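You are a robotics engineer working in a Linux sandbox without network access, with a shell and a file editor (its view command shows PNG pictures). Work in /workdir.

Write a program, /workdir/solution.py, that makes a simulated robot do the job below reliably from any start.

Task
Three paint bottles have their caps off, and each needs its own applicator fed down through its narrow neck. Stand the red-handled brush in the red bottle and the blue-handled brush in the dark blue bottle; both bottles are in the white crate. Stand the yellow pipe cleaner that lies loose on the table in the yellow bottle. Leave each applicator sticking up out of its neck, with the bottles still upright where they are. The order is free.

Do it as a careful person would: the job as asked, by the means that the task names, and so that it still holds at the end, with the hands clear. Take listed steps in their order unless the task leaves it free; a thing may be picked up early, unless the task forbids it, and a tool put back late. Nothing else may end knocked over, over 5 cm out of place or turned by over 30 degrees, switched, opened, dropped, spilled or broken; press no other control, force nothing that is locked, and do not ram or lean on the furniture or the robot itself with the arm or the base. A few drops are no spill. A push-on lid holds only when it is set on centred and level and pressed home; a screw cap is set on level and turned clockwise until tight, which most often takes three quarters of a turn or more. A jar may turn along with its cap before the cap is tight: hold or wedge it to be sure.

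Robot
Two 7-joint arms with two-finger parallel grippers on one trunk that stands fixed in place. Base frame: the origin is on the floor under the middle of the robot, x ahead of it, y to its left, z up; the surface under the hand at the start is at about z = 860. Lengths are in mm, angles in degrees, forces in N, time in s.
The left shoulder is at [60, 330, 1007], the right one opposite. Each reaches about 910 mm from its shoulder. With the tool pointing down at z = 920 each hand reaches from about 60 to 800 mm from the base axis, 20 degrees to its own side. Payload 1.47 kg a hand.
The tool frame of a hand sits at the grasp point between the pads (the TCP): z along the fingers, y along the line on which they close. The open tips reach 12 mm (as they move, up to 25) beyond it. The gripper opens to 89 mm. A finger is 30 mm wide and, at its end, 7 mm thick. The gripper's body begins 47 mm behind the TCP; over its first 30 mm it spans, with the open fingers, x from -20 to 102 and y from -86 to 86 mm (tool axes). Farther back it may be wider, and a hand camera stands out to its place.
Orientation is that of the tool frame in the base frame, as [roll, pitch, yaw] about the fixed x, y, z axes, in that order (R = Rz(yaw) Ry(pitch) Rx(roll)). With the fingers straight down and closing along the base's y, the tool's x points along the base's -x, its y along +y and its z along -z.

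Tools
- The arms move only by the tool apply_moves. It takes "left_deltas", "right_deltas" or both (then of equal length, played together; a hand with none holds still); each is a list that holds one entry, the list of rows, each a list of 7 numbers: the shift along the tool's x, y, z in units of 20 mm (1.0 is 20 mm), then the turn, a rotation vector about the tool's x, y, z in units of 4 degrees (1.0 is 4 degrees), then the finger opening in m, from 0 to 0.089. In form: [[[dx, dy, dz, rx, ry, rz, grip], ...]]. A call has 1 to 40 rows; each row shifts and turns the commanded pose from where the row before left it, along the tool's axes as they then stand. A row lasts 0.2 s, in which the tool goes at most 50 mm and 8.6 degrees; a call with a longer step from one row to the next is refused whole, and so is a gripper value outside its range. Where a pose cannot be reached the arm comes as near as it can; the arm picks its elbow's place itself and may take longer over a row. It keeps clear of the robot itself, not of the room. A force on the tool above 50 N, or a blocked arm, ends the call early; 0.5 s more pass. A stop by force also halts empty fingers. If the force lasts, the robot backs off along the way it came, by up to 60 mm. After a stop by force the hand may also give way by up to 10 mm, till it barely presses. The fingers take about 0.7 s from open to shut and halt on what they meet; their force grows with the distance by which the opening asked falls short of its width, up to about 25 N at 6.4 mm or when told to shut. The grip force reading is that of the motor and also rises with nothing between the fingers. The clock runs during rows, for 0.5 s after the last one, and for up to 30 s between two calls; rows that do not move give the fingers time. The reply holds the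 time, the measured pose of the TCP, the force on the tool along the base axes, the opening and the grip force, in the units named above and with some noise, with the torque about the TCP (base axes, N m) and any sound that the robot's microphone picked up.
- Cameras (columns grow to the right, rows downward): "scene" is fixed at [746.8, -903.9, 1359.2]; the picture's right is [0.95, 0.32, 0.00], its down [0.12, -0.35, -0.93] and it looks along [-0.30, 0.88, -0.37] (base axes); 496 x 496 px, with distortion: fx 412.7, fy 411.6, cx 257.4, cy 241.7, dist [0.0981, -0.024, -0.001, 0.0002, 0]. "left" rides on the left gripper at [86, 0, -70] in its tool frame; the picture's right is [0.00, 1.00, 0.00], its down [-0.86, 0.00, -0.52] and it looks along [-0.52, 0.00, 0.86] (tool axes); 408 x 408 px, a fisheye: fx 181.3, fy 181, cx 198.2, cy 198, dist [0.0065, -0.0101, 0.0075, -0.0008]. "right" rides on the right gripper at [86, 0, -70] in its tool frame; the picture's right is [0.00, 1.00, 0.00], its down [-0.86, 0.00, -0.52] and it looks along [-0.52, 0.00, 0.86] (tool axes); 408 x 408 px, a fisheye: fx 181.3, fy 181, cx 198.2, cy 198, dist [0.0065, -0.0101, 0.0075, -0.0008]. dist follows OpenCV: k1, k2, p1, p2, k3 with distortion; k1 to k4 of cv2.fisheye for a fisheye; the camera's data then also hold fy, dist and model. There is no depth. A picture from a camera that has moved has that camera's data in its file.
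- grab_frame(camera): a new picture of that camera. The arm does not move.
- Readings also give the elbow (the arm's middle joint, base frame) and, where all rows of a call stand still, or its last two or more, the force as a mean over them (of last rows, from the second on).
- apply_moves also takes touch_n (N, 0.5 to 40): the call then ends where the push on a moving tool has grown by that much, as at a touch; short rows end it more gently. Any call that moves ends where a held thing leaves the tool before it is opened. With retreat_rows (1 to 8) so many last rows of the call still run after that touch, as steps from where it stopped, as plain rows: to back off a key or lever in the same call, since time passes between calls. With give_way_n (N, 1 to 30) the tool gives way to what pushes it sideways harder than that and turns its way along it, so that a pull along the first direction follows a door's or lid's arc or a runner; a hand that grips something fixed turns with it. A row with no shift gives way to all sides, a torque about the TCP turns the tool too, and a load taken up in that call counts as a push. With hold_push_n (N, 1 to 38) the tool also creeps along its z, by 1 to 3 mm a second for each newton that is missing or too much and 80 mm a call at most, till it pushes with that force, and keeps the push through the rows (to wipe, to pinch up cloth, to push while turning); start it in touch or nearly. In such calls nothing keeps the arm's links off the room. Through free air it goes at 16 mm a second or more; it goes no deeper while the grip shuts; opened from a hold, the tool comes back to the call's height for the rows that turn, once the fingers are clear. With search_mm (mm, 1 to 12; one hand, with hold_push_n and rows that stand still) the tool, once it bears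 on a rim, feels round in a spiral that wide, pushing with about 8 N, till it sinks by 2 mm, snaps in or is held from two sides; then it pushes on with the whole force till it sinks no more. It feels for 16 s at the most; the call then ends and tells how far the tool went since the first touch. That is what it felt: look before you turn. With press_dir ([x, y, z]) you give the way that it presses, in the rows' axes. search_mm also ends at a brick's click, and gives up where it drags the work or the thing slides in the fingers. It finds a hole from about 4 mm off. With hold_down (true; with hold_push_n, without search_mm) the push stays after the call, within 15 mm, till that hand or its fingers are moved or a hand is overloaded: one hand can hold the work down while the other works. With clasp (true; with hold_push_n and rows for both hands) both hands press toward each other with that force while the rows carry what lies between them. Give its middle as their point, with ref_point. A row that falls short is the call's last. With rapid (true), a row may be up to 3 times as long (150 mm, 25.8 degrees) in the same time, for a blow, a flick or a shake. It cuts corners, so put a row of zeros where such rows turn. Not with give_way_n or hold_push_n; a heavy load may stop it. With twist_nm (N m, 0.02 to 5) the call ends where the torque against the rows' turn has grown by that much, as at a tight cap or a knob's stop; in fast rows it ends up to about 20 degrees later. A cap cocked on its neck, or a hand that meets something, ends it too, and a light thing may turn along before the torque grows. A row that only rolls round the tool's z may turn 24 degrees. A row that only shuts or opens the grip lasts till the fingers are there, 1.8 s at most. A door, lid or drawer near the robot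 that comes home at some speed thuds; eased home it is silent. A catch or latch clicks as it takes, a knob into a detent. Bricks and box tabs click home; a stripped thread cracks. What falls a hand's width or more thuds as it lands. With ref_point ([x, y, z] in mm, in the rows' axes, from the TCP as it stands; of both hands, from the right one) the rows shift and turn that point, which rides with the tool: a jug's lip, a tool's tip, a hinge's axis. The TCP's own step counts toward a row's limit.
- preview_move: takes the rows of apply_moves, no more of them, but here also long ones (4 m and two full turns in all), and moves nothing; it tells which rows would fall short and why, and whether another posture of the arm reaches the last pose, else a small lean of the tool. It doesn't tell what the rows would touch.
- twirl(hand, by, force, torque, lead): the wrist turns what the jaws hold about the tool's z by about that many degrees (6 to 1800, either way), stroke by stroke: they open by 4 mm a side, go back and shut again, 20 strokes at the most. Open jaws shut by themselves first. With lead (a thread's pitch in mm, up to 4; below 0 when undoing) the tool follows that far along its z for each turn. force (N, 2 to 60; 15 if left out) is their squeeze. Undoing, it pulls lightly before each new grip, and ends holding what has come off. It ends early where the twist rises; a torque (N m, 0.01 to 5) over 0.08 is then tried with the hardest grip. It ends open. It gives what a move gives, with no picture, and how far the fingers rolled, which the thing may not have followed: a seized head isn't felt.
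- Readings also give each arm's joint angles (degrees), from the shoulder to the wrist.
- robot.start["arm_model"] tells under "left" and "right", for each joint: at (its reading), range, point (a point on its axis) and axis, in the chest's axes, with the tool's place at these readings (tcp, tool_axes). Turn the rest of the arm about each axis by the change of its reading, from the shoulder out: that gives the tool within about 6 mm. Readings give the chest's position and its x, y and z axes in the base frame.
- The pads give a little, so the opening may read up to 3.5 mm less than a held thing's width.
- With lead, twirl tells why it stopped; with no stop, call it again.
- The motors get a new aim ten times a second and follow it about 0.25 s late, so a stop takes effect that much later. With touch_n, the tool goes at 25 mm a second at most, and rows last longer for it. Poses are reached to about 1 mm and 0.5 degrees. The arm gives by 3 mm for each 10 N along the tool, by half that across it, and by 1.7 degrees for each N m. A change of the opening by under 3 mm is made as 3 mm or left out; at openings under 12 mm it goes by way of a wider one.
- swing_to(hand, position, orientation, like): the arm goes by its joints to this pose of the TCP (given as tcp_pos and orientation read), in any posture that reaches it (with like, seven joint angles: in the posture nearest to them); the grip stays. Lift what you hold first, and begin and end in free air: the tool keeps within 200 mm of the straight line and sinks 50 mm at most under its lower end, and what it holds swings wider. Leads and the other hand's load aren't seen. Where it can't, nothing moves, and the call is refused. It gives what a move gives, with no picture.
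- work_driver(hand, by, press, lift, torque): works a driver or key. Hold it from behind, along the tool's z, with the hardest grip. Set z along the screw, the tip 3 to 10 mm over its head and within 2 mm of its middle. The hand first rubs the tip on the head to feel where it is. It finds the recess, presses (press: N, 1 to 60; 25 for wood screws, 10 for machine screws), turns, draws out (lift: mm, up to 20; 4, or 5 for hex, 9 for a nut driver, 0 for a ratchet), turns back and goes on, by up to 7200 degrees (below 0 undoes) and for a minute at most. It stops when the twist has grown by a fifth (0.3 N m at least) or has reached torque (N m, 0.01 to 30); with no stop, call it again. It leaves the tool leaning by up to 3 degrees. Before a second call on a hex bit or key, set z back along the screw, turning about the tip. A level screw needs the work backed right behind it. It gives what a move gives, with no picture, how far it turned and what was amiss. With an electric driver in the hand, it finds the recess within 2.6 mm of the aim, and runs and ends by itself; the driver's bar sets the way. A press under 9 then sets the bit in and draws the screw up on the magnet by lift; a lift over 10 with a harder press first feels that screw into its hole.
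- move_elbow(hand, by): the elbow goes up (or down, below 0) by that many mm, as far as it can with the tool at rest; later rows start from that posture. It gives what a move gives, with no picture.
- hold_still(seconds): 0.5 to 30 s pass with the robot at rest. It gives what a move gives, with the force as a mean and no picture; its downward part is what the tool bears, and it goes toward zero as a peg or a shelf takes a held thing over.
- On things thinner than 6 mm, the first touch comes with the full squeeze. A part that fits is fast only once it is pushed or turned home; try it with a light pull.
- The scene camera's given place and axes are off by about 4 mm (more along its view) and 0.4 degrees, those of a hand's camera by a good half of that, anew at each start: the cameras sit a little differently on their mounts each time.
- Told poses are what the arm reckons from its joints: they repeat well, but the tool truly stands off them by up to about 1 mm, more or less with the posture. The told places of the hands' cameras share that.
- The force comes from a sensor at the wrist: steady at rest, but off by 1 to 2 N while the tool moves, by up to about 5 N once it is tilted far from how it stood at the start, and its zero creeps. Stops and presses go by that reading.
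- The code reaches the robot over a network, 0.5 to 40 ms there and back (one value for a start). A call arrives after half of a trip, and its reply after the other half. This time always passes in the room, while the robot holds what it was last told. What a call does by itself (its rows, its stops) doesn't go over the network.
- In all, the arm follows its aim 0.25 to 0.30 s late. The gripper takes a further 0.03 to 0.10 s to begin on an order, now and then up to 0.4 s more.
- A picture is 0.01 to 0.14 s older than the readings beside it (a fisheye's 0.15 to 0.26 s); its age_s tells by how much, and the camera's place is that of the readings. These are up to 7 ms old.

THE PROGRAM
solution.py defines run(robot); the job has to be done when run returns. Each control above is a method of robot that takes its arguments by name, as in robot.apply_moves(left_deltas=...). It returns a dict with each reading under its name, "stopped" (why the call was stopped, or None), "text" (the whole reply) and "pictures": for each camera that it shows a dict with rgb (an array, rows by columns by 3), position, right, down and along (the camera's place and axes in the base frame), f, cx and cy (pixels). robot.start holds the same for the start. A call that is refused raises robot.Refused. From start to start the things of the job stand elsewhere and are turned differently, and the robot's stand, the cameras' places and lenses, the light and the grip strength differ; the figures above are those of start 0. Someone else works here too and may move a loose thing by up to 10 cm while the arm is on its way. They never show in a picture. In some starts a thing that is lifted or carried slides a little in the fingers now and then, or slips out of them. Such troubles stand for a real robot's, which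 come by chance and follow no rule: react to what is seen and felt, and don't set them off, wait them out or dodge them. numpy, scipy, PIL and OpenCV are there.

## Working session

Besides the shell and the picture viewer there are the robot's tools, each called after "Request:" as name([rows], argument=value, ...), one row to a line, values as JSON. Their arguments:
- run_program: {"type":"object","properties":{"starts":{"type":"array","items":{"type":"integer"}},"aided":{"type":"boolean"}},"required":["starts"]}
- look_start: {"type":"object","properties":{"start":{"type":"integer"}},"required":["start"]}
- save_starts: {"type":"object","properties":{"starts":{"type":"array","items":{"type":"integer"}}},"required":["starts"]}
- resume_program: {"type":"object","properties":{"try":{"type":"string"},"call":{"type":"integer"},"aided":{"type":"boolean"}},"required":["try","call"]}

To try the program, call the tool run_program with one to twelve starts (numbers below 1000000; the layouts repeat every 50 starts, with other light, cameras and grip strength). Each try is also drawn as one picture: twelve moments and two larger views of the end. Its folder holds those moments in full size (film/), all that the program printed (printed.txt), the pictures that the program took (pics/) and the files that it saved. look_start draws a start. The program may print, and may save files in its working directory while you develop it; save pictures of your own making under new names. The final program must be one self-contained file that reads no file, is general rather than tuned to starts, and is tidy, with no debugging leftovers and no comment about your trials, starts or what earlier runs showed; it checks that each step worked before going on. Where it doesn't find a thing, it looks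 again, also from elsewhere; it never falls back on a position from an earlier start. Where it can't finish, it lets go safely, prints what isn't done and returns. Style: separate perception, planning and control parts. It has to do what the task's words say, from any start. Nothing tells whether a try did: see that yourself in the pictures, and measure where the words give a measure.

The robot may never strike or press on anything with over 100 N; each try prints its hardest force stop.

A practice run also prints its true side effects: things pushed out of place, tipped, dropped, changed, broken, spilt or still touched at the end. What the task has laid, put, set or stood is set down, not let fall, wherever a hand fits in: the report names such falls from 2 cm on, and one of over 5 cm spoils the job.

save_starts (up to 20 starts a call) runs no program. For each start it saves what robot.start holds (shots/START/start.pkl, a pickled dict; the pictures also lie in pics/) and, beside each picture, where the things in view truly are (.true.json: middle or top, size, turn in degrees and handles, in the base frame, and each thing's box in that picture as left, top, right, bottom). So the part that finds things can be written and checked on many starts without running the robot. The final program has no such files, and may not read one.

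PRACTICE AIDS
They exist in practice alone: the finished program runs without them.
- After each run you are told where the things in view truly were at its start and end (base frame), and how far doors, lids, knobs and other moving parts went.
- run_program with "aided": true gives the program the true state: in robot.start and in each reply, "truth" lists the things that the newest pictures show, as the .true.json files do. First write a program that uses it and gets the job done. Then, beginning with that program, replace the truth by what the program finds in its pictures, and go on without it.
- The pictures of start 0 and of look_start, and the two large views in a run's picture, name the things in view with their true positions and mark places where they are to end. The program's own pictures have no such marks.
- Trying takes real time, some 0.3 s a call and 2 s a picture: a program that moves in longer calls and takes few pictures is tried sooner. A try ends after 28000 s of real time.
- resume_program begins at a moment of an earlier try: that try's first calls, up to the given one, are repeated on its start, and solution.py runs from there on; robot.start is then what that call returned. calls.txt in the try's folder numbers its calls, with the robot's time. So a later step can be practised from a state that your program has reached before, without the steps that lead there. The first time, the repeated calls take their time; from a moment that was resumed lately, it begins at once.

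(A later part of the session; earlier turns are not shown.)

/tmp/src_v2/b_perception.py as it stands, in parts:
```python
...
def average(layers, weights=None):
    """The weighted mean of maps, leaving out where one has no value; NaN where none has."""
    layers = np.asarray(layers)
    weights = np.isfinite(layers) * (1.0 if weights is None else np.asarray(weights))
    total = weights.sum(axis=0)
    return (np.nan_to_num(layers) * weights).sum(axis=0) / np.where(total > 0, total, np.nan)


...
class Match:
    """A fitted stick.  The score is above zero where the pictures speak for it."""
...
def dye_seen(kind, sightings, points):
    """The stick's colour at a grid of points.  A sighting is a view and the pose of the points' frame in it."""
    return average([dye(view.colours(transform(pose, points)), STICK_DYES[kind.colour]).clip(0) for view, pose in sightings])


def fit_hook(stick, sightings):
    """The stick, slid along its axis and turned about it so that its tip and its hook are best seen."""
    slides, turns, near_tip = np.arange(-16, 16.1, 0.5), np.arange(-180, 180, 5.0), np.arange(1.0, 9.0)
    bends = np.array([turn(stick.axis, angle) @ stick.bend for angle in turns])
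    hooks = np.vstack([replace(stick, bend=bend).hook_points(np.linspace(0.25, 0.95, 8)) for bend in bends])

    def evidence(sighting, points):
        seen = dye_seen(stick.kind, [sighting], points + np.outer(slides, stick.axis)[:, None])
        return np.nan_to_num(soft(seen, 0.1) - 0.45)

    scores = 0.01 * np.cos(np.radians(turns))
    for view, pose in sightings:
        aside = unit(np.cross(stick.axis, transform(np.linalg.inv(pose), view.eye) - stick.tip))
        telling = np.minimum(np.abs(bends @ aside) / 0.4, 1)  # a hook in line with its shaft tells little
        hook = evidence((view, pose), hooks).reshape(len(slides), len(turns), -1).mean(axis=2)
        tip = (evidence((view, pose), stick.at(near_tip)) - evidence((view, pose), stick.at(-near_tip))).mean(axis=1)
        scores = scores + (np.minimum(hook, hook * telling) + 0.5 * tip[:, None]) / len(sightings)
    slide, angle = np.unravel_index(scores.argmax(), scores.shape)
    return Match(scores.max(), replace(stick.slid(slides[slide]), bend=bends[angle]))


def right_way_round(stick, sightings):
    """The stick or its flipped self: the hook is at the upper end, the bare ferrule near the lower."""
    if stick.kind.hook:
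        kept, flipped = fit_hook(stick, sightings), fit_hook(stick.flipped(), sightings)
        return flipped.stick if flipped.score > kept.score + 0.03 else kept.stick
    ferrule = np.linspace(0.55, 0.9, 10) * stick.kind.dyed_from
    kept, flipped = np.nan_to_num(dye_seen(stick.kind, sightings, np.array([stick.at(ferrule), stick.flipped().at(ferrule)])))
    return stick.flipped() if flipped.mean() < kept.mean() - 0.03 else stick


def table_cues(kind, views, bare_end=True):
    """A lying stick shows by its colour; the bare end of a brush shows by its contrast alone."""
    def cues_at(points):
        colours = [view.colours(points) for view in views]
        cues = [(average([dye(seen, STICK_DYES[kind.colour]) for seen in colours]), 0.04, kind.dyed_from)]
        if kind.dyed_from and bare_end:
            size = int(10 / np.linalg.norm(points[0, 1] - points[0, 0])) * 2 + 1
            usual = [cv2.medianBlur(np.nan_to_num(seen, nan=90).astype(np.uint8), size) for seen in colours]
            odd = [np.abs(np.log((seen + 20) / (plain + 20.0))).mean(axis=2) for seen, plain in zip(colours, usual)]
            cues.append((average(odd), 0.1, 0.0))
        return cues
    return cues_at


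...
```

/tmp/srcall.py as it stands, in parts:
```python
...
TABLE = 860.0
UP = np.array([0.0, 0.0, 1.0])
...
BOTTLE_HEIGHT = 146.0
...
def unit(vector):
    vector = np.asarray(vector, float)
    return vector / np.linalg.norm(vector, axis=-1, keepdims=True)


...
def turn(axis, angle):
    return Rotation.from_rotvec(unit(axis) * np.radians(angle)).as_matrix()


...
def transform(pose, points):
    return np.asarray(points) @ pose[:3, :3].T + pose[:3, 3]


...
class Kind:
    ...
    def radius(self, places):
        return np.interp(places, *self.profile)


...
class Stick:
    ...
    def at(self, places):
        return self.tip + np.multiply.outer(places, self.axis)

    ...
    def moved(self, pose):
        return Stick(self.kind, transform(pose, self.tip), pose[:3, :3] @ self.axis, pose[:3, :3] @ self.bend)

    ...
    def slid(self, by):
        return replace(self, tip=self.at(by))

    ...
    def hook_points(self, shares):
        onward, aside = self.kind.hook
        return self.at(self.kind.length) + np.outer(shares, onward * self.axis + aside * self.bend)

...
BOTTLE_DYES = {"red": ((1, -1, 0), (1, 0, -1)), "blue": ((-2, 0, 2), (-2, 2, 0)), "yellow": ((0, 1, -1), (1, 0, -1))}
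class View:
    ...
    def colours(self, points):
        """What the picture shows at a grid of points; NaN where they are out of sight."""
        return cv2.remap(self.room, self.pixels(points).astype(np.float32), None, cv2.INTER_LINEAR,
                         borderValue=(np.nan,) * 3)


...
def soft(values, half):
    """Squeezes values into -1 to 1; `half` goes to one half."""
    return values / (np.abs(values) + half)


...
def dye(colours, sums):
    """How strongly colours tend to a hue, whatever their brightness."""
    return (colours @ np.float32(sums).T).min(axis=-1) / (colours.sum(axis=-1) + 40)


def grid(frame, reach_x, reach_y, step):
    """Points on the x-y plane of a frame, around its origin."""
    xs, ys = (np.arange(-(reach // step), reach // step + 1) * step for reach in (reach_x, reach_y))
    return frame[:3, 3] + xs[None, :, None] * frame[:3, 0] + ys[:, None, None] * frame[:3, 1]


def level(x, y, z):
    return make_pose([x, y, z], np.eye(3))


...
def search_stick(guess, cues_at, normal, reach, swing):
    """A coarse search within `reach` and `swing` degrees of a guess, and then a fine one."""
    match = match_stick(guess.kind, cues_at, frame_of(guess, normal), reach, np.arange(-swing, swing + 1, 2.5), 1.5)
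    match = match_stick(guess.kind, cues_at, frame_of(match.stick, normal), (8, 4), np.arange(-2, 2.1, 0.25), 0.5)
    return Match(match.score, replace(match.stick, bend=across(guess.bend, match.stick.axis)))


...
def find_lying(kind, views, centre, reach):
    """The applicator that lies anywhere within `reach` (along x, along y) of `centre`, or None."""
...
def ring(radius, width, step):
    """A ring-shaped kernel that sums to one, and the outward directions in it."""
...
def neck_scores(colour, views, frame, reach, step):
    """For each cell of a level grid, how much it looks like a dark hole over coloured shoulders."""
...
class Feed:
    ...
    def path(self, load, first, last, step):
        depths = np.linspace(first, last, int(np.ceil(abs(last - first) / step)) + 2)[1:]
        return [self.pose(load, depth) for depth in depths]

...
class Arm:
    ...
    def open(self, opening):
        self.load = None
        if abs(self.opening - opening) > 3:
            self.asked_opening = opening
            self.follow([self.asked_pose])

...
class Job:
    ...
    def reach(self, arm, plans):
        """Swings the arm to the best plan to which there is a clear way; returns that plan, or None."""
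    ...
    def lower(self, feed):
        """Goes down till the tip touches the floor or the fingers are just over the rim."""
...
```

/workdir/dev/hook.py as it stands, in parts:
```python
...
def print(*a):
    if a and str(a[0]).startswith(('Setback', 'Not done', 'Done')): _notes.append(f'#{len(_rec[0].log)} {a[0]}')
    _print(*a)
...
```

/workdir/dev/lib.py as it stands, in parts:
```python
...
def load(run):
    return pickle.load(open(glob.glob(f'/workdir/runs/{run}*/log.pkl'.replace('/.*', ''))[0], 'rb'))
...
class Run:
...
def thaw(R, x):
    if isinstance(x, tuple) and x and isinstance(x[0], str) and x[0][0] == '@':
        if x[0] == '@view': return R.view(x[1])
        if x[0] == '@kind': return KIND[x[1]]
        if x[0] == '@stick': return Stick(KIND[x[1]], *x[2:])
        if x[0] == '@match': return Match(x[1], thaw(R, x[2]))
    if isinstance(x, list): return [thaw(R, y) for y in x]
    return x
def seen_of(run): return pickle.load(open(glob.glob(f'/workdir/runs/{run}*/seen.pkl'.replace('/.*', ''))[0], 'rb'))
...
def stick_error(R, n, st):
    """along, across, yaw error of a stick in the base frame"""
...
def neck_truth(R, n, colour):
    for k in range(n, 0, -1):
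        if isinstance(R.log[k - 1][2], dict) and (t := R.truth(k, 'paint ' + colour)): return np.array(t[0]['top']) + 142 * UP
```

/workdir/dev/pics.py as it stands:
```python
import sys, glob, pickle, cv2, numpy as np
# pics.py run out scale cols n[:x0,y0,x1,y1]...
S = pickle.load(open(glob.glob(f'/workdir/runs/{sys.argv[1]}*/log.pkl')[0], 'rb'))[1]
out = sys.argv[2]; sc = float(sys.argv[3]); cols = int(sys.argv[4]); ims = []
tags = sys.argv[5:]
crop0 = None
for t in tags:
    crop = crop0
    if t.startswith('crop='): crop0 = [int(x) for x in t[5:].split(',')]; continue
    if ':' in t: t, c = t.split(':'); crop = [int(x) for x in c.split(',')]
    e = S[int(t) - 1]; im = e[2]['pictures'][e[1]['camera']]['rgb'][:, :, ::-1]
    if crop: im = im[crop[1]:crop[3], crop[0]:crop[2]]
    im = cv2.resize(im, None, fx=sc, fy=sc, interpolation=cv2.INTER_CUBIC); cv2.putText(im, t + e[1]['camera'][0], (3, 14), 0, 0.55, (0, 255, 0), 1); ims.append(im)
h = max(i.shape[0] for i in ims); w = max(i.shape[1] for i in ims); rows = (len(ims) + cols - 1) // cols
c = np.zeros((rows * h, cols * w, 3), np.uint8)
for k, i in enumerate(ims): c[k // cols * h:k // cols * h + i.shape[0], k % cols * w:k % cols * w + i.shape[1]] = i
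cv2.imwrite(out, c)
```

```bash
cd /workdir && for k in "find_ly search" "find_ly pinch" "confirm" "right_w"; do echo "== $k"; grep "$k" /tmp/h.txt | sort -k8,8g | awk '{print $1,$2,$6,$8,$9,$11,$13}' | paste - - - ; done
```

```text
== find_ly search
012/4 #196 -0.09 -0.36 (0.28) 10.1 12.7	013/11 #227 -0.25 -0.32 (0.08) 4.4 15.6	012/0 #169 -0.05 -0.17 (-0.09) -2.1 17.3
013/16 #195 0.04 -0.11 (0.20) 5.3 16.6	013/11 #137 -0.06 -0.06 (0.22) -0.5 2.3	013/11 #111 -0.04 -0.02 (0.19) -0.5 1.8
013/17 #53 0.03 -0.01 (0.21) -2.0 3.2	013/11 #16 -0.02 -0.00 (0.21) 0.0 1.8	013/17 #16 0.04 0.10 (0.28) -1.5 3.6
013/18 #16 0.09 0.12 (0.33) -0.5 3.3	013/18 #69 0.10 0.17 (0.34) 0.5 2.4	013/15 #16 0.12 0.20 (0.53) -1.0 5.7
012/4 #16 0.13 0.21 (0.38) 0.0 3.7	013/13 #16 0.11 0.21 (0.41) 0.0 3.3	013/15 #102 0.15 0.21 (0.51) -0.5 5.9
013/9 #16 0.11 0.21 (0.30) -0.5 4.1	013/10 #277 0.15 0.23 (0.43) -0.5 3.2	013/15 #134 0.15 0.24 (0.53) 0.5 4.8
013/8 #16 0.16 0.24 (0.28) -0.5 2.8	013/10 #139 0.15 0.25 (0.44) 0.5 3.7	013/10 #231 0.17 0.27 (0.45) 0.0 3.7
012/1 #16 0.21 0.28 (0.35) -0.5 1.3	013/10 #16 0.18 0.28 (0.44) -0.5 3.8	013/8 #51 0.17 0.28 (0.35) -1.0 2.8
012/3 #16 0.14 0.29 (0.42) -1.5 3.4	013/10 #162 0.16 0.29 (0.46) 0.5 3.2	013/10 #208 0.17 0.29 (0.47) 0.5 3.7
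013/16 #315 0.05 0.30 (0.45) 0.2 2.2	013/16 #355 0.04 0.30 (0.52) -0.1 2.5	013/16 #275 0.06 0.31 (0.47) 0.7 3.9
013/10 #254 0.19 0.32 (0.50) -0.5 3.9	013/12 #16 0.17 0.32 (0.54) 0.0 3.7	013/14 #16 0.19 0.32 (0.53) 0.0 4.7
013/10 #185 0.23 0.34 (0.47) 0.0 4.2	013/12 #106 0.24 0.35 (0.56) -1.5 3.3	012/6 #16 0.23 0.37 (0.42) -3.5 1.9
012/0 #16 0.21 0.41 (0.50) 2.5 2.5	012/5 #16 0.20 0.41 (0.61) 1.5 4.0	012/6 #101 0.22 0.42 (0.47) -0.0 1.2
013/16 #16 0.29 0.46 (0.67) -1.5 3.5	013/16 #235 0.25 0.49 (0.66) 1.9 1.3	013/16 #62 0.31 0.53 (0.75) -1.0 3.0
013/7 #16 0.31 0.57 (0.65) 1.5 4.1		
== find_ly pinch
012/4 #199 -0.29 -0.72 (0.07) 8.5 13.9	012/0 #172 -0.10 -0.31 (0.13) 6.4 1.0	013/16 #198 -0.15 -0.25 (0.08) 11.8 16.4
013/11 #230 -0.17 -0.22 (0.41) 6.4 16.6	013/12 #157 -0.17 -0.01 (0.51) 1.0 3.2	013/14 #131 -0.05 0.12 (0.65) -0.5 0.4
013/15 #185 0.25 0.22 (0.52) 0.5 4.2	013/11 #190 0.12 0.25 (0.78) 0.6 2.3	013/16 #166 0.11 0.28 (0.65) 0.6 1.5
013/16 #238 0.11 0.31 (0.75) 3.4 1.9	013/9 #126 0.12 0.31 (0.73) 0.5 3.0	013/7 #126 0.14 0.33 (0.79) 0.5 3.6
013/13 #128 0.21 0.34 (0.67) -0.5 3.5	013/17 #162 0.15 0.36 (0.83) 0.5 4.1	012/0 #130 0.21 0.37 (0.70) 2.0 3.1
012/3 #127 0.14 0.38 (0.73) 1.0 3.0	012/6 #153 0.23 0.40 (0.80) 0.0 3.0	013/16 #278 0.19 0.40 (0.52) -0.3 2.9
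012/5 #129 0.27 0.42 (0.65) 1.5 3.9	012/4 #129 0.23 0.44 (0.76) 1.0 4.5	013/8 #148 0.27 0.49 (0.79) -0.5 3.7
013/18 #166 0.24 0.50 (0.71) 0.5 4.1	013/10 #287 0.29 0.51 (0.75) -0.5 3.0	012/1 #131 0.28 0.53 (0.55) -2.0 2.9
013/16 #318 0.16 0.53 (0.73) 0.2 2.0	013/16 #358 0.19 0.84 (0.93) -2.0 1.4	
== confirm
012/4 #202 -0.33 -0.67 (0.14) 7.5 12.3	013/16 #201 -0.22 -0.49 (0.16) 6.8 16.8	012/0 #175 -0.19 -0.39 (0.45) 0.4 17.5
013/11 #233 -0.23 -0.37 (0.44) 9.9 16.5	013/14 #134 0.04 0.18 (0.71) -1.0 2.0	013/16 #169 0.13 0.21 (0.67) 2.1 2.6
013/12 #160 0.02 0.24 (0.73) 1.5 1.6	013/11 #193 0.10 0.27 (0.72) 3.0 2.0	013/13 #131 0.16 0.29 (0.54) 0.5 1.1
013/16 #241 0.14 0.29 (0.59) 2.9 1.1	013/9 #129 0.19 0.34 (0.61) -0.0 1.1	013/8 #151 0.25 0.36 (0.55) -0.5 1.1
012/3 #130 0.17 0.37 (0.58) 1.0 1.0	013/18 #169 0.22 0.39 (0.54) 0.5 1.4	013/7 #129 0.38 0.40 (0.52) 1.0 1.9
013/15 #188 0.28 0.41 (0.49) 1.0 1.0	012/6 #156 0.25 0.44 (0.62) 0.5 0.8	012/4 #132 0.30 0.47 (0.60) 0.5 1.4
013/10 #290 0.30 0.47 (0.62) 0.5 1.4	013/16 #321 0.22 0.47 (0.67) -1.3 1.3	012/0 #133 0.27 0.48 (0.57) 1.5 1.4
013/16 #361 0.21 0.49 (0.71) -0.0 2.3	012/5 #132 0.33 0.50 (0.58) 0.5 1.9	012/1 #134 0.37 0.51 (0.58) -0.5 1.0
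013/16 #281 0.22 0.51 (0.79) -1.2 1.5	013/17 #165 0.83 0.76 (0.56) -2.5 1.1	
== right_w
013/16 #291 -0.10 -0.18 (0.26) 4.3 18.3	013/16 #251 -0.06 -0.16 (0.37) 1.3 1.2	013/16 #331 -0.08 -0.15 (0.27) 4.7 18.4
013/16 #371 -0.02 -0.14 (0.28) 3.7 18.6	012/4 #211 0.14 0.07 (0.40) 0.0 0.8	012/5 #142 0.01 0.22 (0.79) 0.8 1.6
013/15 #198 0.03 0.25 (0.68) -2.1 0.7	012/0 #143 0.04 0.30 (0.78) -4.4 2.7	013/13 #141 0.10 0.31 (0.82) -0.4 1.8
013/17 #175 0.16 0.32 (0.80) 3.3 6.6	012/1 #144 0.09 0.33 (0.87) 3.6 4.3	013/10 #300 0.10 0.34 (0.81) -0.7 2.3
013/14 #144 0.09 0.34 (0.84) -0.2 1.3	013/7 #139 0.19 0.34 (0.53) 2.1 5.6	012/4 #150 0.18 0.35 (0.82) 1.8 2.6
013/16 #211 0.09 0.35 (0.81) 0.5 3.0	013/8 #161 0.06 0.35 (0.89) 0.1 1.4	013/9 #139 0.05 0.35 (0.92) -0.8 1.0
013/12 #170 0.12 0.36 (0.90) 2.1 0.4	013/18 #179 0.10 0.36 (0.88) -0.2 1.2	012/4 #142 0.12 0.38 (0.88) -0.5 1.3
013/11 #243 0.10 0.38 (0.89) -0.5 1.2	013/11 #203 0.16 0.39 (0.71) 0.8 2.6	012/0 #188 0.12 0.40 (0.90) -1.2 3.6
012/3 #140 0.12 0.40 (0.89) -1.1 1.4	012/6 #166 0.12 0.41 (0.94) 1.7 1.5	
```

```bash
cd /workdir && python3 dev/pics.py 013_start16 v/a.png 3 3 crop=130,80,260,250 289 291 331 249:60,110,190,250 251:60,110,190,250 211:60,110,190,250
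```

```text
(no output)
```

View /workdir/v/a.png

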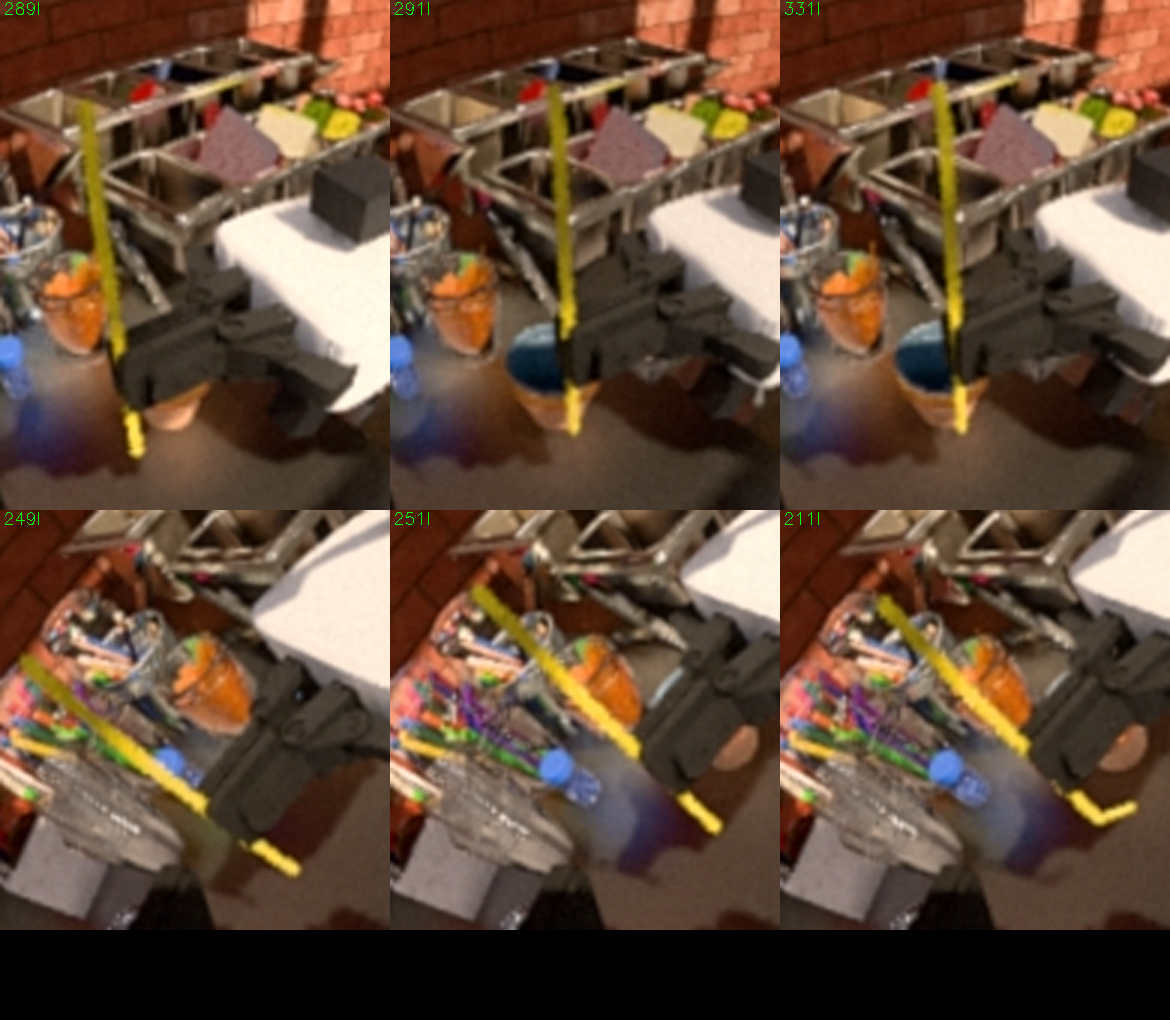

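```bash
cd /workdir && cp -r src /tmp/src_v3 && python3 - <<'E'
import re
p='src/b_perception.py'; s=open(p).read()
a=s.index('def fit_hook('); b=s.index('def table_cues(')
s=s[:a]+'''def fit_hook(stick, sightings):
    """The stick, slid along its axis and turned about it so that its tip and its hook are best seen.

    The score tells how well the hook shows beside the shaft; in line with it, it counts for nothing.
    """
    slides, turns, near_tip = np.arange(-16, 16.1, 0.5), np.arange(-180, 180, 5.0), np.arange(1.0, 9.0)
    bends = np.array([turn(stick.axis, angle) @ stick.bend for angle in turns])
    hooks = np.vstack([replace(stick, bend=bend).hook_points(np.linspace(0.25, 0.95, 8)) for bend in bends])
    points = np.vstack([stick.at(near_tip), stick.at(-near_tip), hooks]) + np.outer(slides, stick.axis)[:, None]
    tip_scores, hook_scores, weights = [], [], []
    for view, pose in sightings:
        shaft = np.nan_to_num(dye_seen(stick.kind, [(view, pose)], stick.at(np.arange(20, stick.kind.length, 5)[None])))
        seen = dye_seen(stick.kind, [(view, pose)], points) / max(np.percentile(shaft, 65), 0.05)
        inside, outside, hook = np.split(np.nan_to_num(seen.clip(max=1) - 0.45), [len(near_tip), 2 * len(near_tip)], axis=1)
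        sight = transform(np.linalg.inv(pose), view.eye) - stick.at(stick.kind.length / 2)
        aside = np.abs((hooks - stick.tip) @ unit(np.cross(stick.axis, sight))) - stick.kind.radius(0)
        telling = np.clip(aside / (1 + np.linalg.norm(sight) / 120), 0, 1)
        tip_scores.append((inside - outside).mean(axis=1, keepdims=True))
        hook_scores.append(np.minimum(hook, hook * telling).reshape(len(slides), len(turns), -1).mean(axis=2))
        weights.append(1 / np.linalg.norm(sight))
    hook = np.average(hook_scores, 0, weights)
    scores = hook + 0.5 * np.average(tip_scores, 0, weights) + 0.03 * np.cos(np.radians(turns))
    slide, angle = np.unravel_index(scores.argmax(), scores.shape)
    return Match(hook[slide, angle], replace(stick.slid(slides[slide]), bend=bends[angle]))


def right_way_round(stick, sightings, doubt=0.1):
    """The stick or its flipped self: the hook is at the upper end, the bare ferrule near the lower."""
    if stick.kind.hook:
        kept, flipped = fit_hook(stick, sightings), fit_hook(stick.flipped(), sightings)
        return flipped.stick if flipped.score > kept.score + doubt else kept.stick
    ferrule = np.linspace(0.55, 0.9, 10) * stick.kind.dyed_from
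    kept, flipped = average(dye_seen(stick.kind, sightings, np.array([stick.at(ferrule), stick.flipped().at(ferrule)])).T)
    return stick.flipped() if flipped < kept - 0.03 else stick


'''+s[b:]
open(p,'w').write(s)
E
cat > dev/hooktest.py <<'E'
import sys; sys.path.insert(0,'/workdir/dev')
from lib import *
cases=pickle.load(open('/tmp/hookcases.pkl','rb'))
wrong=('012/4  #196','012/4  #199','012/4  #202','012/0  #169','012/0  #172','012/0  #175','013/11 #227','013/11 #230','013/11 #233','013/16 #195','013/16 #198','013/16 #201')
for tag,st,sights,t in cases:
    if tag.startswith(wrong): st=st.flipped()
    for v,_ in sights: v.room=v.room.astype(np.float32)
    o=[fit_hook(s,sights) for s in (st,st.flipped())]
    b=o[0].stick.moved(sights[-1][1]); d=b.at(83.5)+9*b.bend-t['centre']; al=d@b.axis
    print(tag,'%5.2f (%.2f) %5.1f %4.1f'%(o[0].score-o[1].score,o[0].score,al,np.linalg.norm(d-al*b.axis)))
    for v,_ in sights: v.room=v.room.astype(np.float16)
E
python3 dev/hooktest.py > /tmp/h.txt; for k in "find_ly search" "find_ly pinch" "confirm" "right_w"; do echo "== $k"; grep "$k" /tmp/h.txt | sort -k5,5g | awk '{print $1,$2,$5,$6,$7,$8}' | paste - - - - ; done
```

```text
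== find_ly search
012/0 #169 -0.08 (-0.22) 1.1 16.8	013/16 #195 0.01 (-0.05) -0.3 2.4	013/17 #53 0.08 (0.06) -2.0 2.5	013/11 #137 0.09 (0.07) -1.0 2.3
013/9 #16 0.12 (0.04) -0.5 3.4	013/11 #16 0.13 (0.07) 0.0 1.8	013/11 #111 0.15 (0.07) -0.5 1.8	013/8 #16 0.15 (-0.02) -0.5 2.8
012/4 #16 0.16 (0.03) 0.0 3.7	013/13 #16 0.18 (0.09) 0.0 3.3	013/16 #275 0.18 (0.10) 0.7 4.7	013/16 #315 0.20 (0.08) 0.2 2.2
013/8 #51 0.20 (0.04) -1.0 2.8	012/3 #16 0.21 (0.12) -1.5 3.4	013/10 #277 0.22 (0.11) -0.5 3.2	013/17 #16 0.22 (0.17) -4.5 3.6
013/10 #231 0.25 (0.12) 0.0 3.7	013/16 #355 0.25 (0.14) -0.1 2.5	013/10 #208 0.26 (0.14) 0.5 3.7	012/0 #16 0.28 (0.22) 2.5 1.9
013/10 #139 0.28 (0.13) 0.5 3.7	013/18 #16 0.28 (0.19) 0.0 2.6	012/1 #16 0.29 (0.15) 0.5 1.6	013/10 #162 0.29 (0.14) 0.5 2.6
013/14 #16 0.29 (0.20) 0.0 4.7	013/18 #69 0.29 (0.19) 0.0 1.8	013/10 #16 0.30 (0.15) -0.5 3.8	013/10 #254 0.32 (0.17) -0.5 3.2
013/10 #185 0.33 (0.16) 0.0 4.2	013/11 #227 0.35 (0.12) 4.1 1.5	012/6 #101 0.36 (0.25) -1.0 0.9	012/5 #16 0.38 (0.32) 1.5 4.0
012/6 #16 0.38 (0.27) -3.5 1.2	012/4 #196 0.42 (0.30) -0.6 2.9	013/7 #16 0.44 (0.31) 1.0 4.1	013/15 #16 0.45 (0.38) -0.5 5.7
013/15 #134 0.47 (0.37) -0.0 4.8	013/15 #102 0.48 (0.37) -0.0 5.2	013/16 #16 0.48 (0.31) -2.0 3.5	013/12 #16 0.49 (0.28) 0.0 3.7
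013/16 #62 0.50 (0.32) -1.0 3.0	013/12 #106 0.52 (0.32) -1.5 3.3	013/16 #235 0.52 (0.37) 1.9 2.1	
== find_ly pinch
012/0 #172 0.00 (0.00) 1.1 17.3	013/16 #198 0.03 (-0.00) -2.8 16.6	012/1 #131 0.10 (0.10) -1.0 2.9	013/12 #157 0.22 (0.30) 1.0 3.2
013/11 #230 0.24 (0.24) 5.1 15.1	013/16 #278 0.25 (0.06) -0.3 2.9	013/14 #131 0.27 (0.33) -0.5 0.4	013/16 #166 0.28 (0.30) 0.6 1.5
013/9 #126 0.30 (0.28) -0.0 3.0	013/7 #126 0.31 (0.29) 1.0 3.6	012/4 #199 0.34 (0.34) 1.0 6.9	013/11 #190 0.35 (0.39) 0.6 2.3
013/16 #318 0.37 (0.25) 0.2 2.0	013/17 #162 0.37 (0.37) 0.5 4.1	012/5 #129 0.39 (0.20) 1.5 3.9	012/4 #129 0.40 (0.27) 1.0 4.5
013/16 #358 0.40 (0.45) -2.0 1.4	013/8 #148 0.40 (0.27) 0.0 3.0	012/0 #130 0.44 (0.30) 1.5 3.1	012/6 #153 0.45 (0.37) 1.5 2.3
013/10 #287 0.45 (0.27) -0.5 3.0	012/3 #127 0.48 (0.29) 1.0 3.0	013/13 #128 0.48 (0.25) 0.0 2.8	013/16 #238 0.50 (0.45) 2.9 1.9
013/18 #166 0.50 (0.21) 0.0 4.1	013/15 #185 0.51 (0.36) -0.5 4.2		
== confirm
013/13 #131 0.07 (0.07) 0.5 1.1	013/8 #151 0.07 (0.06) -0.5 1.1	012/1 #134 0.09 (0.08) -0.0 1.0	012/5 #132 0.09 (0.09) 0.5 1.9
013/18 #169 0.09 (0.08) 1.0 1.4	012/0 #133 0.10 (0.10) 1.5 1.4	012/4 #132 0.10 (0.10) 0.5 1.4	013/10 #290 0.13 (0.12) 0.5 1.4
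013/7 #129 0.13 (0.12) 1.0 1.9	012/3 #130 0.16 (0.12) 1.0 1.0	012/6 #156 0.16 (0.12) 0.5 0.8	013/9 #129 0.16 (0.16) -0.0 1.1
013/16 #241 0.20 (0.20) 2.9 1.1	013/16 #201 0.24 (0.22) 0.7 2.6	013/14 #134 0.29 (0.35) -0.5 2.0	013/11 #193 0.31 (0.39) 3.0 2.0
012/0 #175 0.32 (0.33) 0.1 2.6	013/16 #169 0.33 (0.38) 1.6 1.9	013/12 #160 0.34 (0.36) 1.5 1.6	012/4 #202 0.36 (0.31) 1.0 1.9
013/11 #233 0.36 (0.36) 3.1 0.9	013/16 #321 0.40 (0.38) -1.3 1.3	013/16 #361 0.40 (0.39) -0.0 2.3	013/15 #188 0.44 (0.19) 1.0 1.0
013/16 #281 0.45 (0.44) -1.2 1.5	013/17 #165 0.52 (0.09) -2.5 1.1		
== right_w
013/16 #251 -0.07 (0.00) 1.8 1.0	013/16 #371 -0.05 (0.00) 3.2 18.6	013/16 #291 -0.04 (-0.00) 3.8 18.3	013/16 #331 -0.03 (0.00) 4.7 18.4
012/4 #211 -0.00 (0.03) 0.0 0.8	013/11 #203 0.22 (0.22) 0.8 2.6	013/15 #198 0.31 (0.34) -2.1 0.7	013/16 #211 0.32 (0.31) 1.0 3.8
012/5 #142 0.33 (0.43) 0.8 1.6	012/0 #143 0.39 (0.41) -3.9 2.7	013/12 #170 0.40 (0.49) 2.1 0.4	013/14 #144 0.41 (0.43) -0.2 1.3
013/8 #161 0.42 (0.51) 0.6 2.1	012/4 #150 0.44 (0.44) 1.8 2.6	013/13 #141 0.44 (0.47) -0.4 1.8	013/9 #139 0.44 (0.52) -0.8 1.2
012/1 #144 0.45 (0.50) 3.6 4.3	012/4 #142 0.46 (0.49) -0.5 1.3	013/18 #179 0.46 (0.51) -0.2 1.2	013/10 #300 0.48 (0.51) -0.7 2.3
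013/11 #243 0.48 (0.51) -0.0 1.2	012/0 #188 0.49 (0.50) -0.7 2.8	012/6 #166 0.49 (0.51) 1.7 1.7	012/3 #140 0.50 (0.52) -1.1 1.4
013/17 #175 0.51 (0.49) 1.8 2.3	013/7 #139 0.76 (0.49) 1.6 4.9		
```

```bash
cd /workdir && cat > dev/closetest.py <<'E'
import sys, os; sys.path.insert(0,'/workdir/dev')
from lib import *
runs=[os.path.basename(d) for a in sys.argv[1:] for d in sorted(glob.glob(f'/workdir/runs/{a}*'))]
out=[]
for run in runs:
    R=Run(run+'/.')
    for name,n,a,r,who in seen_of(run+'/.'):
        if name!='confirm_lying': continue
        st,view=thaw(R,a)
        m1=search_stick(st, table_cues(st.kind,[view]), UP,(8,8),5)
        m2=search_stick(st, table_cues(st.kind,[view]), UP,(100,8),5)
        e=stick_error(R,n,st); e2=stick_error(R,n,m2.stick)
        fl=right_way_round(m1.stick,[(view,np.eye(4))]).axis@st.axis<0
        print(f'{run[:3]}/{run[9:]:2} #{n:<3} {st.kind.name[:4]}','old %4.0f %3.0f'%(e[0],e[1]) if e else 'none','| %.2f %.2f'%(m1.score,m2.score),'%4.0f'%e2[0] if e2 else '', 'F' if fl else ' ')
E
python3 dev/closetest.py 012 013 | sort -k3,3 -k8,8g | paste - - -
```

```text
013/17 #35  blue old   86  31 | -0.07 0.10   56  	013/8  #35  blue old   39  67 | -0.04 0.00  120  	013/18 #36  blue old  -66  14 | 0.06 0.19   19  
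013/8  #57  blue old   -3   4 | 0.06 0.06   -4 F	013/18 #75  blue old    0   1 | 0.16 0.16   -2  	013/7  #35  blue old   -2   1 | 0.16 0.16   -3  
013/16 #68  blue old   -2   1 | 0.17 0.17   -4  	012/0  #36  blue old   -0   2 | 0.18 0.18   -3  	013/9  #35  blue old   -2   1 | 0.20 0.20   -0  
012/4  #36  blue old   -3   2 | 0.21 0.21   -3  	013/11 #36  blue old   -3   1 | 0.24 0.24   -6  	013/16 #36  blue old   -5   1 | 0.26 0.26    3  
013/13 #35  blue old    3   1 | 0.27 0.27    1  	013/15 #35  blue old   -0   1 | 0.28 0.28    1  	013/12 #35  blue old   -2   2 | 0.29 0.29   -2  
012/3  #35  blue old    1   3 | 0.31 0.31    1  	013/10 #35  blue old    1   3 | 0.35 0.35   -0  	013/17 #59  blue old    2   3 | 0.35 0.35   -2  
012/1  #36  blue old   -1   2 | 0.36 0.36   -2  	012/6  #35  blue old    1   3 | 0.37 0.37    0  	012/5  #36  blue old   -1   2 | 0.41 0.41   -0  
013/14 #35  blue old    2   1 | 0.41 0.41   -2  	013/15 #84  red  old    9  67 | -0.04 -0.02  -22  	012/6  #81  red  old  -49  20 | 0.13 0.24   56  
013/14 #86  red  old    1   2 | 0.24 0.24    1  	013/10 #82  red  old   -2   1 | 0.25 0.25   -2  	013/12 #84  red  old    3   2 | 0.26 0.26    1  
012/5  #85  red  old    3   2 | 0.27 0.27    0  	012/4  #85  red  old    0   3 | 0.30 0.30   -6  	013/11 #85  red  old    3   1 | 0.30 0.30   -2  
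012/0  #83  red  old    1   1 | 0.31 0.31    1  	012/1  #84  red  old    1   2 | 0.33 0.33    0  	013/13 #82  red  old    3   1 | 0.33 0.33   -0  
013/7  #82  red  old    1   1 | 0.36 0.36   -0  	012/3  #82  red  old    1   4 | 0.41 0.41   -2  	013/9  #82  red  old   -2   1 | 0.41 0.41    0  
012/0  #175 pipe old    0   2 | 0.27 0.27    2  	013/16 #201 pipe old    5  17 | 0.50 0.50   13 F	013/16 #281 pipe old   -4  10 | 0.50 0.50   -1  
013/16 #361 pipe old   -4  11 | 0.50 0.50   -1  	013/14 #134 pipe old    1   2 | 0.51 0.51    4  	013/16 #241 pipe old    1   6 | 0.51 0.51    3  
013/16 #321 pipe old   -4  11 | 0.51 0.51   -1  	013/17 #165 pipe old  -19  15 | 0.51 0.51   -1  	013/12 #160 pipe old   -1   2 | 0.52 0.52    4  
012/0  #133 pipe old    2   1 | 0.53 0.53    2  	013/15 #188 pipe old    0   2 | 0.53 0.53    4  	013/7  #129 pipe old    0   2 | 0.53 0.53    1  
012/3  #130 pipe old   -2   1 | 0.54 0.54    3  	012/4  #132 pipe old   -2   2 | 0.54 0.54    2  	012/5  #132 pipe old   -0   2 | 0.54 0.54    1  
013/10 #290 pipe old   -1   2 | 0.54 0.54    2  	013/11 #233 pipe old    3   2 | 0.54 0.54    4  	013/8  #151 pipe old   -3   5 | 0.54 0.54    1  
013/9  #129 pipe old   -3   5 | 0.54 0.54    2  	012/6  #156 pipe old   -1   2 | 0.55 0.55    2  	013/13 #131 pipe old    0   1 | 0.55 0.55    3  
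013/18 #169 pipe old   -0   2 | 0.55 0.55    1  	012/4  #202 pipe old   -1   3 | 0.56 0.56   -0  	013/16 #169 pipe old   -1   1 | 0.56 0.56    4  
012/1  #134 pipe old   -1   3 | 0.57 0.57    1  	013/11 #193 pipe old   10  17 | 0.58 0.58   14 F	013/15 #108 red  old    2   2 | 0.18 0.18    2 F
013/8  #104 red  old   -2   1 | 0.24 0.24   -1  	013/17 #105 red  old    6   1 | 0.27 0.27    6  	013/11 #117 red  old    3   1 | 0.29 0.29    1  
013/16 #117 red  old   -1   2 | 0.30 0.30   -0  	013/11 #143 red  old    3   1 | 0.34 0.34    8  	013/12 #112 red  old    3   2 | 0.34 0.34    1  
013/15 #140 red  old    1   2 | 0.37 0.37    3  	012/6  #107 red  old    3   3 | 0.38 0.38   -0  	013/18 #122 red  old    2   1 | 0.38 0.38    0  
```

```bash
cd /workdir && grep -n "def fit_hook" -A3 src/b_perception.py | head; python3 dev/pics.py 013_start8 v/a.png 1.5 2 54 57
```

```text
184:def fit_hook(stick, sightings):
185-    """The stick, slid along its axis and turned about it so that its tip and its hook are best seen.
186-
187-    The score tells how well the hook shows beside the shaft; in line with it, it counts for nothing.
```

View /workdir/v/a.png

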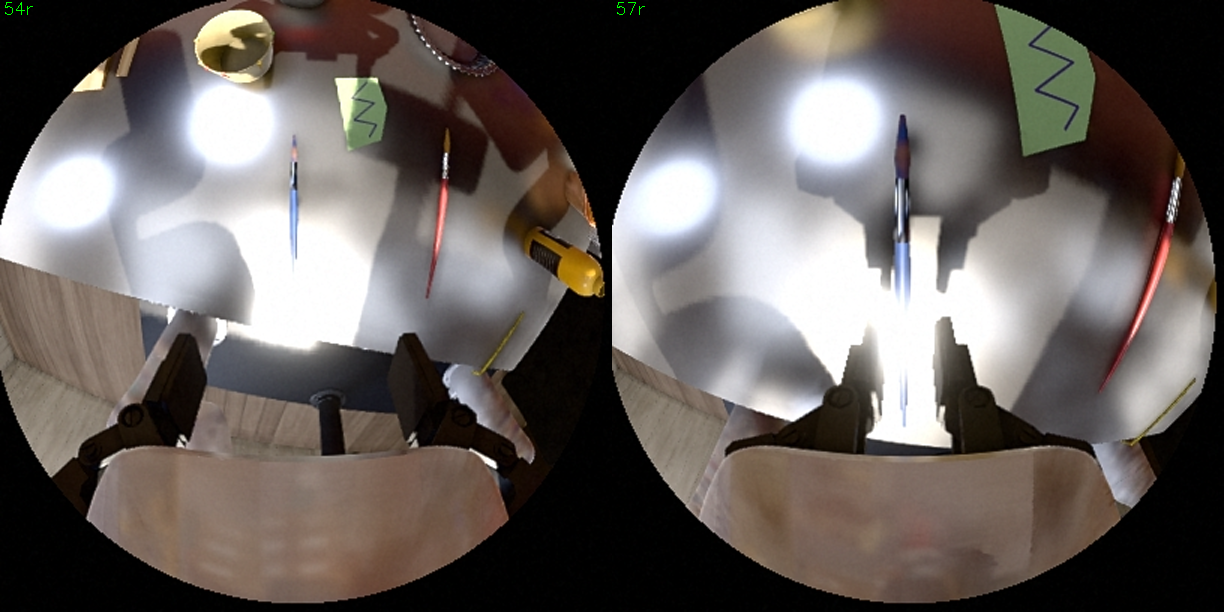

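```bash
cd /workdir && cat > dev/lyingtest.py <<'E'
import sys, os; sys.path.insert(0,'/workdir/dev')
from lib import *
import srcall as S
runs=[os.path.basename(d) for a in sys.argv[1:] for d in sorted(glob.glob(f'/workdir/runs/{a}*'))]
sc=[]
o1=S.match_stick
def spy(*a):
    r=o1(*a); sc.append(r.score); return r
S.match_stick=spy
for run in runs:
    R=Run(run+'/.')
    for name,n,a,r,who in seen_of(run+'/.'):
        if name!='find_lying': continue
        a=thaw(R,a); sc.clear(); r=S.find_lying(*a)
        e=stick_error(R,n,r) if r else None
        print(f'{run[:3]}/{run[9:]:2} #{n:<3} {a[0].name[:4]:4} {"top" if len(a[1])==1 else "sur"} %.2f %.2f'%(sc[0],max(sc[2],sc[4])), 'None' if not r else 'x' if not e else '%.0f,%.0f,%.0f'%e[:3])
E
python3 dev/lyingtest.py 012 013 > /tmp/l.txt; for k in "blue sur" "red  sur" "pipe sur" "blue top" "red  top" "pipe top"; do echo "== $k $(grep -c "$k" /tmp/l.txt)"; grep "$k" /tmp/l.txt | sort -k5,5g | head -8| paste - - - - ; done; awk '{split($7,e,","); if (e[1]>9||e[1]<-9||e[2]>5||(e[3]!="nan" && (e[3]>4||e[3]<-4))) print}' /tmp/l.txt | paste - - -
```

```text
== blue sur 22
013/8  #16  blue sur 0.09 0.14 -3,2,0	013/16 #16  blue sur 0.11 0.17 -5,1,0	012/4  #16  blue sur 0.13 0.15 -3,2,0	013/17 #53  blue sur 0.13 0.23 2,3,0
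013/11 #16  blue sur 0.15 0.23 -3,1,-0	013/17 #16  blue sur 0.16 0.16 0,4,0	013/8  #51  blue sur 0.18 0.23 -3,4,2	013/12 #16  blue sur 0.20 0.27 -2,2,-0
== red  sur 28
012/0  #16  red  sur 0.23 0.15 1,1,0	013/15 #102 red  sur 0.27 0.30 2,2,2	013/8  #16  red  sur 0.27 0.33 -3,1,0	013/11 #111 red  sur 0.28 0.27 3,1,2
013/18 #16  red  sur 0.28 0.34 2,2,0	013/18 #69  red  sur 0.28 0.34 2,1,0	013/8  #51  red  sur 0.28 0.36 -2,1,0	012/4  #16  red  sur 0.30 0.37 0,3,1
== pipe sur 43
013/15 #16  pipe sur 0.08 0.12 -0,6,nan	013/15 #134 pipe sur 0.11 0.12 -0,5,nan	013/15 #102 pipe sur 0.13 0.15 -0,5,nan	013/16 #16  pipe sur 0.13 0.14 -2,4,nan
013/16 #62  pipe sur 0.13 0.15 -1,3,nan	012/0  #16  pipe sur 0.14 0.16 2,2,nan	013/17 #53  pipe sur 0.16 0.18 -2,3,nan	013/11 #111 pipe sur 0.17 0.18 -0,2,nan
== blue top 22
013/8  #32  blue top 0.13 0.09 -39,3,-0	013/8  #54  blue top 0.14 0.11 -65,2,2	012/4  #33  blue top 0.20 0.19 -6,2,0	013/18 #72  blue top 0.24 0.22 -33,2,-0
012/0  #33  blue top 0.25 0.26 -2,2,0	013/11 #33  blue top 0.26 0.30 -3,2,-0	013/17 #56  blue top 0.29 0.30 -2,3,-0	013/10 #32  blue top 0.30 0.34 -0,1,-0
== red  top 24
013/16 #114 red  top 0.28 0.39 -0,1,0	013/8  #101 red  top 0.32 0.36 -2,1,-0	012/4  #82  red  top 0.34 0.38 1,2,0	012/6  #104 red  top 0.35 0.33 1,1,-0
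013/11 #140 red  top 0.35 0.36 4,2,1	013/11 #82  red  top 0.35 0.40 -2,2,-0	013/18 #119 red  top 0.35 0.35 2,1,0	012/6  #78  red  top 0.36 0.35 1,1,-0
== pipe top 26
013/16 #358 pipe top 0.33 0.36 -2,1,nan	013/16 #318 pipe top 0.35 0.37 0,2,nan	013/16 #278 pipe top 0.36 0.39 -0,3,nan	013/17 #162 pipe top 0.37 0.36 0,4,nan
012/0  #172 pipe top 0.38 0.40 3,17,nan	013/15 #185 pipe top 0.38 0.39 -1,4,nan	013/16 #198 pipe top 0.38 0.43 -3,17,nan	013/16 #238 pipe top 0.39 0.41 3,2,nan
012/0  #80  red  top 0.37 0.21 12,2,0	012/0  #169 pipe sur 0.26 0.32 -2,17,nan	012/0  #172 pipe top 0.38 0.40 3,17,nan
012/4  #199 pipe top 0.50 0.51 1,7,nan	013/11 #230 pipe top 0.44 0.46 5,15,nan	013/15 #16  pipe sur 0.08 0.12 -0,6,nan
013/16 #195 pipe sur 0.30 0.35 5,17,nan	013/16 #198 pipe top 0.38 0.43 -3,17,nan	013/18 #72  blue top 0.24 0.22 -33,2,-0
013/8  #32  blue top 0.13 0.09 -39,3,-0	013/8  #54  blue top 0.14 0.11 -65,2,2	
```

```bash
cd /workdir && cat > dev/yeltest.py <<'E'
import sys, os; sys.path.insert(0,'/workdir/dev')
from lib import *
runs=[os.path.basename(d) for a in sys.argv[1:] for d in sorted(glob.glob(f'/workdir/runs/{a}*'))]
def body_scores(colour, views, frame, reach, step):
    points = grid(frame, reach[0] + 36, reach[1] + 36, step)
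    out=[]
    for depths in ((12,24,36),):
        per=[]
        for view in views:
            layers=[]
            for depth,radius in zip(depths,(8,15,15)):
                seen=view.colours(points - depth * UP)
                hue = soft(np.nan_to_num(dye(seen, BOTTLE_DYES[colour])), 0.15).clip(0)
                k=ring(radius,3,step)[0]
                vis=cv2.filter2D(np.isfinite(seen[...,0]).astype(np.float32),-1,k)
                layers.append(np.where(vis>.85,cv2.filter2D(hue,-1,k)-0.7*cv2.filter2D(hue,-1,ring(42,3,step)[0]),np.nan))
            per.append(np.mean(layers,axis=0))
        out.append(np.nan_to_num(average(per)))
    e=int(36//step)
    return out[0][e:-e,e:-e]
for run in runs:
    R=Run(run+'/.')
    for name,n,a,r,who in seen_of(run+'/.'):
        if name!='find_neck' or a[0]!='yellow': continue
        a=thaw(R,a); t=neck_truth(R,n,'yellow')
        fr=level(*a[2],TABLE+BOTTLE_HEIGHT+1)
        sc,pts=neck_scores('yellow',a[1],fr,a[3],1.5)
        bd=body_scores('yellow',a[1],fr,a[3],1.5)
        d=np.linalg.norm(pts[...,:2]-t[:2],axis=2); near=d<14; far=d>45
        s=''
        for m in (sc,bd,np.sqrt(sc*bd.clip(0))):
            k=np.where(far,m,0).argmax(); kk=np.where(d<45,m,0).argmax()
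            s+=' | %.2f %.2f e%2.0f at %4.0f %4.0f'%(m[near].max(),m[far].max(),d.flat[kk],*pts.reshape(-1,3)[k][:2])
        print(f'{run[:3]}/{run[9:]:2} #{n:<3} %3.0f %4.0f'%tuple(t[:2]),s)
        break
E
python3 dev/yeltest.py 012 013
```

```text
012/0  #16  251 -184  | 0.49 0.21 e10 at  584 -194 | 0.58 0.46 e 7 at  666 -238 | 0.52 0.26 e10 at  670 -230
012/1  #16  425 -259  | 0.35 0.21 e 3 at  583 -194 | 0.44 0.43 e13 at  667 -240 | 0.39 0.25 e 3 at  670 -230
012/3  #16  291  -91  | 0.43 0.32 e 3 at  656 -168 | 0.47 0.43 e 7 at  668 -184 | 0.44 0.31 e 3 at  655 -170
012/4  #16  463   13  | 0.30 0.26 e 2 at  628 -216 | 0.40 0.46 e 5 at  666 -135 | 0.34 0.27 e 2 at  646 -129
012/5  #16  539    0  | 0.42 0.28 e 1 at  642 -190 | 0.41 0.31 e 5 at  586 -174 | 0.41 0.25 e 1 at  642 -192
012/6  #16  242  -73  | 0.31 0.29 e11 at  655 -165 | 0.48 0.51 e 7 at  667 -188 | 0.38 0.32 e11 at  655 -166
013/10 #16  194  -27  | 0.24 0.29 e19 at  656 -171 | 0.48 0.41 e 4 at  668 -184 | 0.34 0.29 e 2 at  656 -172
013/11 #16  324 -115  | 0.43 0.24 e 1 at  649 -130 | 0.50 0.54 e 7 at  667 -141 | 0.45 0.30 e 1 at  655 -134
013/12 #16  412 -211  | 0.47 0.23 e 3 at  535  276 | 0.48 0.25 e 8 at  554  279 | 0.47 0.22 e 3 at  535  276
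013/13 #16  322  -68  | 0.42 0.28 e 2 at  654 -168 | 0.49 0.52 e 6 at  666 -190 | 0.45 0.31 e 2 at  655 -170
013/14 #16  394 -211  | 0.41 0.28 e 2 at  610  267 | 0.42 0.48 e10 at  667 -141 | 0.40 0.28 e 2 at  656 -132
013/15 #16  353 -166  | 0.42 0.24 e 1 at  535  279 | 0.53 0.29 e 7 at  670  218 | 0.46 0.23 e 1 at  535  279
013/16 #16  305 -119  | 0.37 0.29 e 2 at  638 -129 | 0.47 0.29 e 7 at  538  320 | 0.41 0.24 e 2 at  640 -130
013/17 #16  354 -102  | 0.42 0.29 e 1 at  654 -166 | 0.48 0.46 e 8 at  666 -184 | 0.44 0.30 e 2 at  655 -168
013/18 #16  355 -138  | 0.43 0.23 e 2 at  576 -198 | 0.56 0.44 e 7 at  666 -237 | 0.48 0.25 e 2 at  670 -230
013/7  #16  226 -129  | 0.42 0.28 e12 at  655 -166 | 0.46 0.47 e13 at  666 -188 | 0.43 0.30 e12 at  656 -168
013/8  #16  423 -155  | 0.41 0.31 e 1 at  658 -170 | 0.46 0.47 e 6 at  668 -184 | 0.43 0.33 e 1 at  660 -171
013/9  #16  417 -168  | 0.42 0.26 e 2 at  652 -165 | 0.44 0.44 e 6 at  667 -184 | 0.42 0.29 e 2 at  656 -171
```

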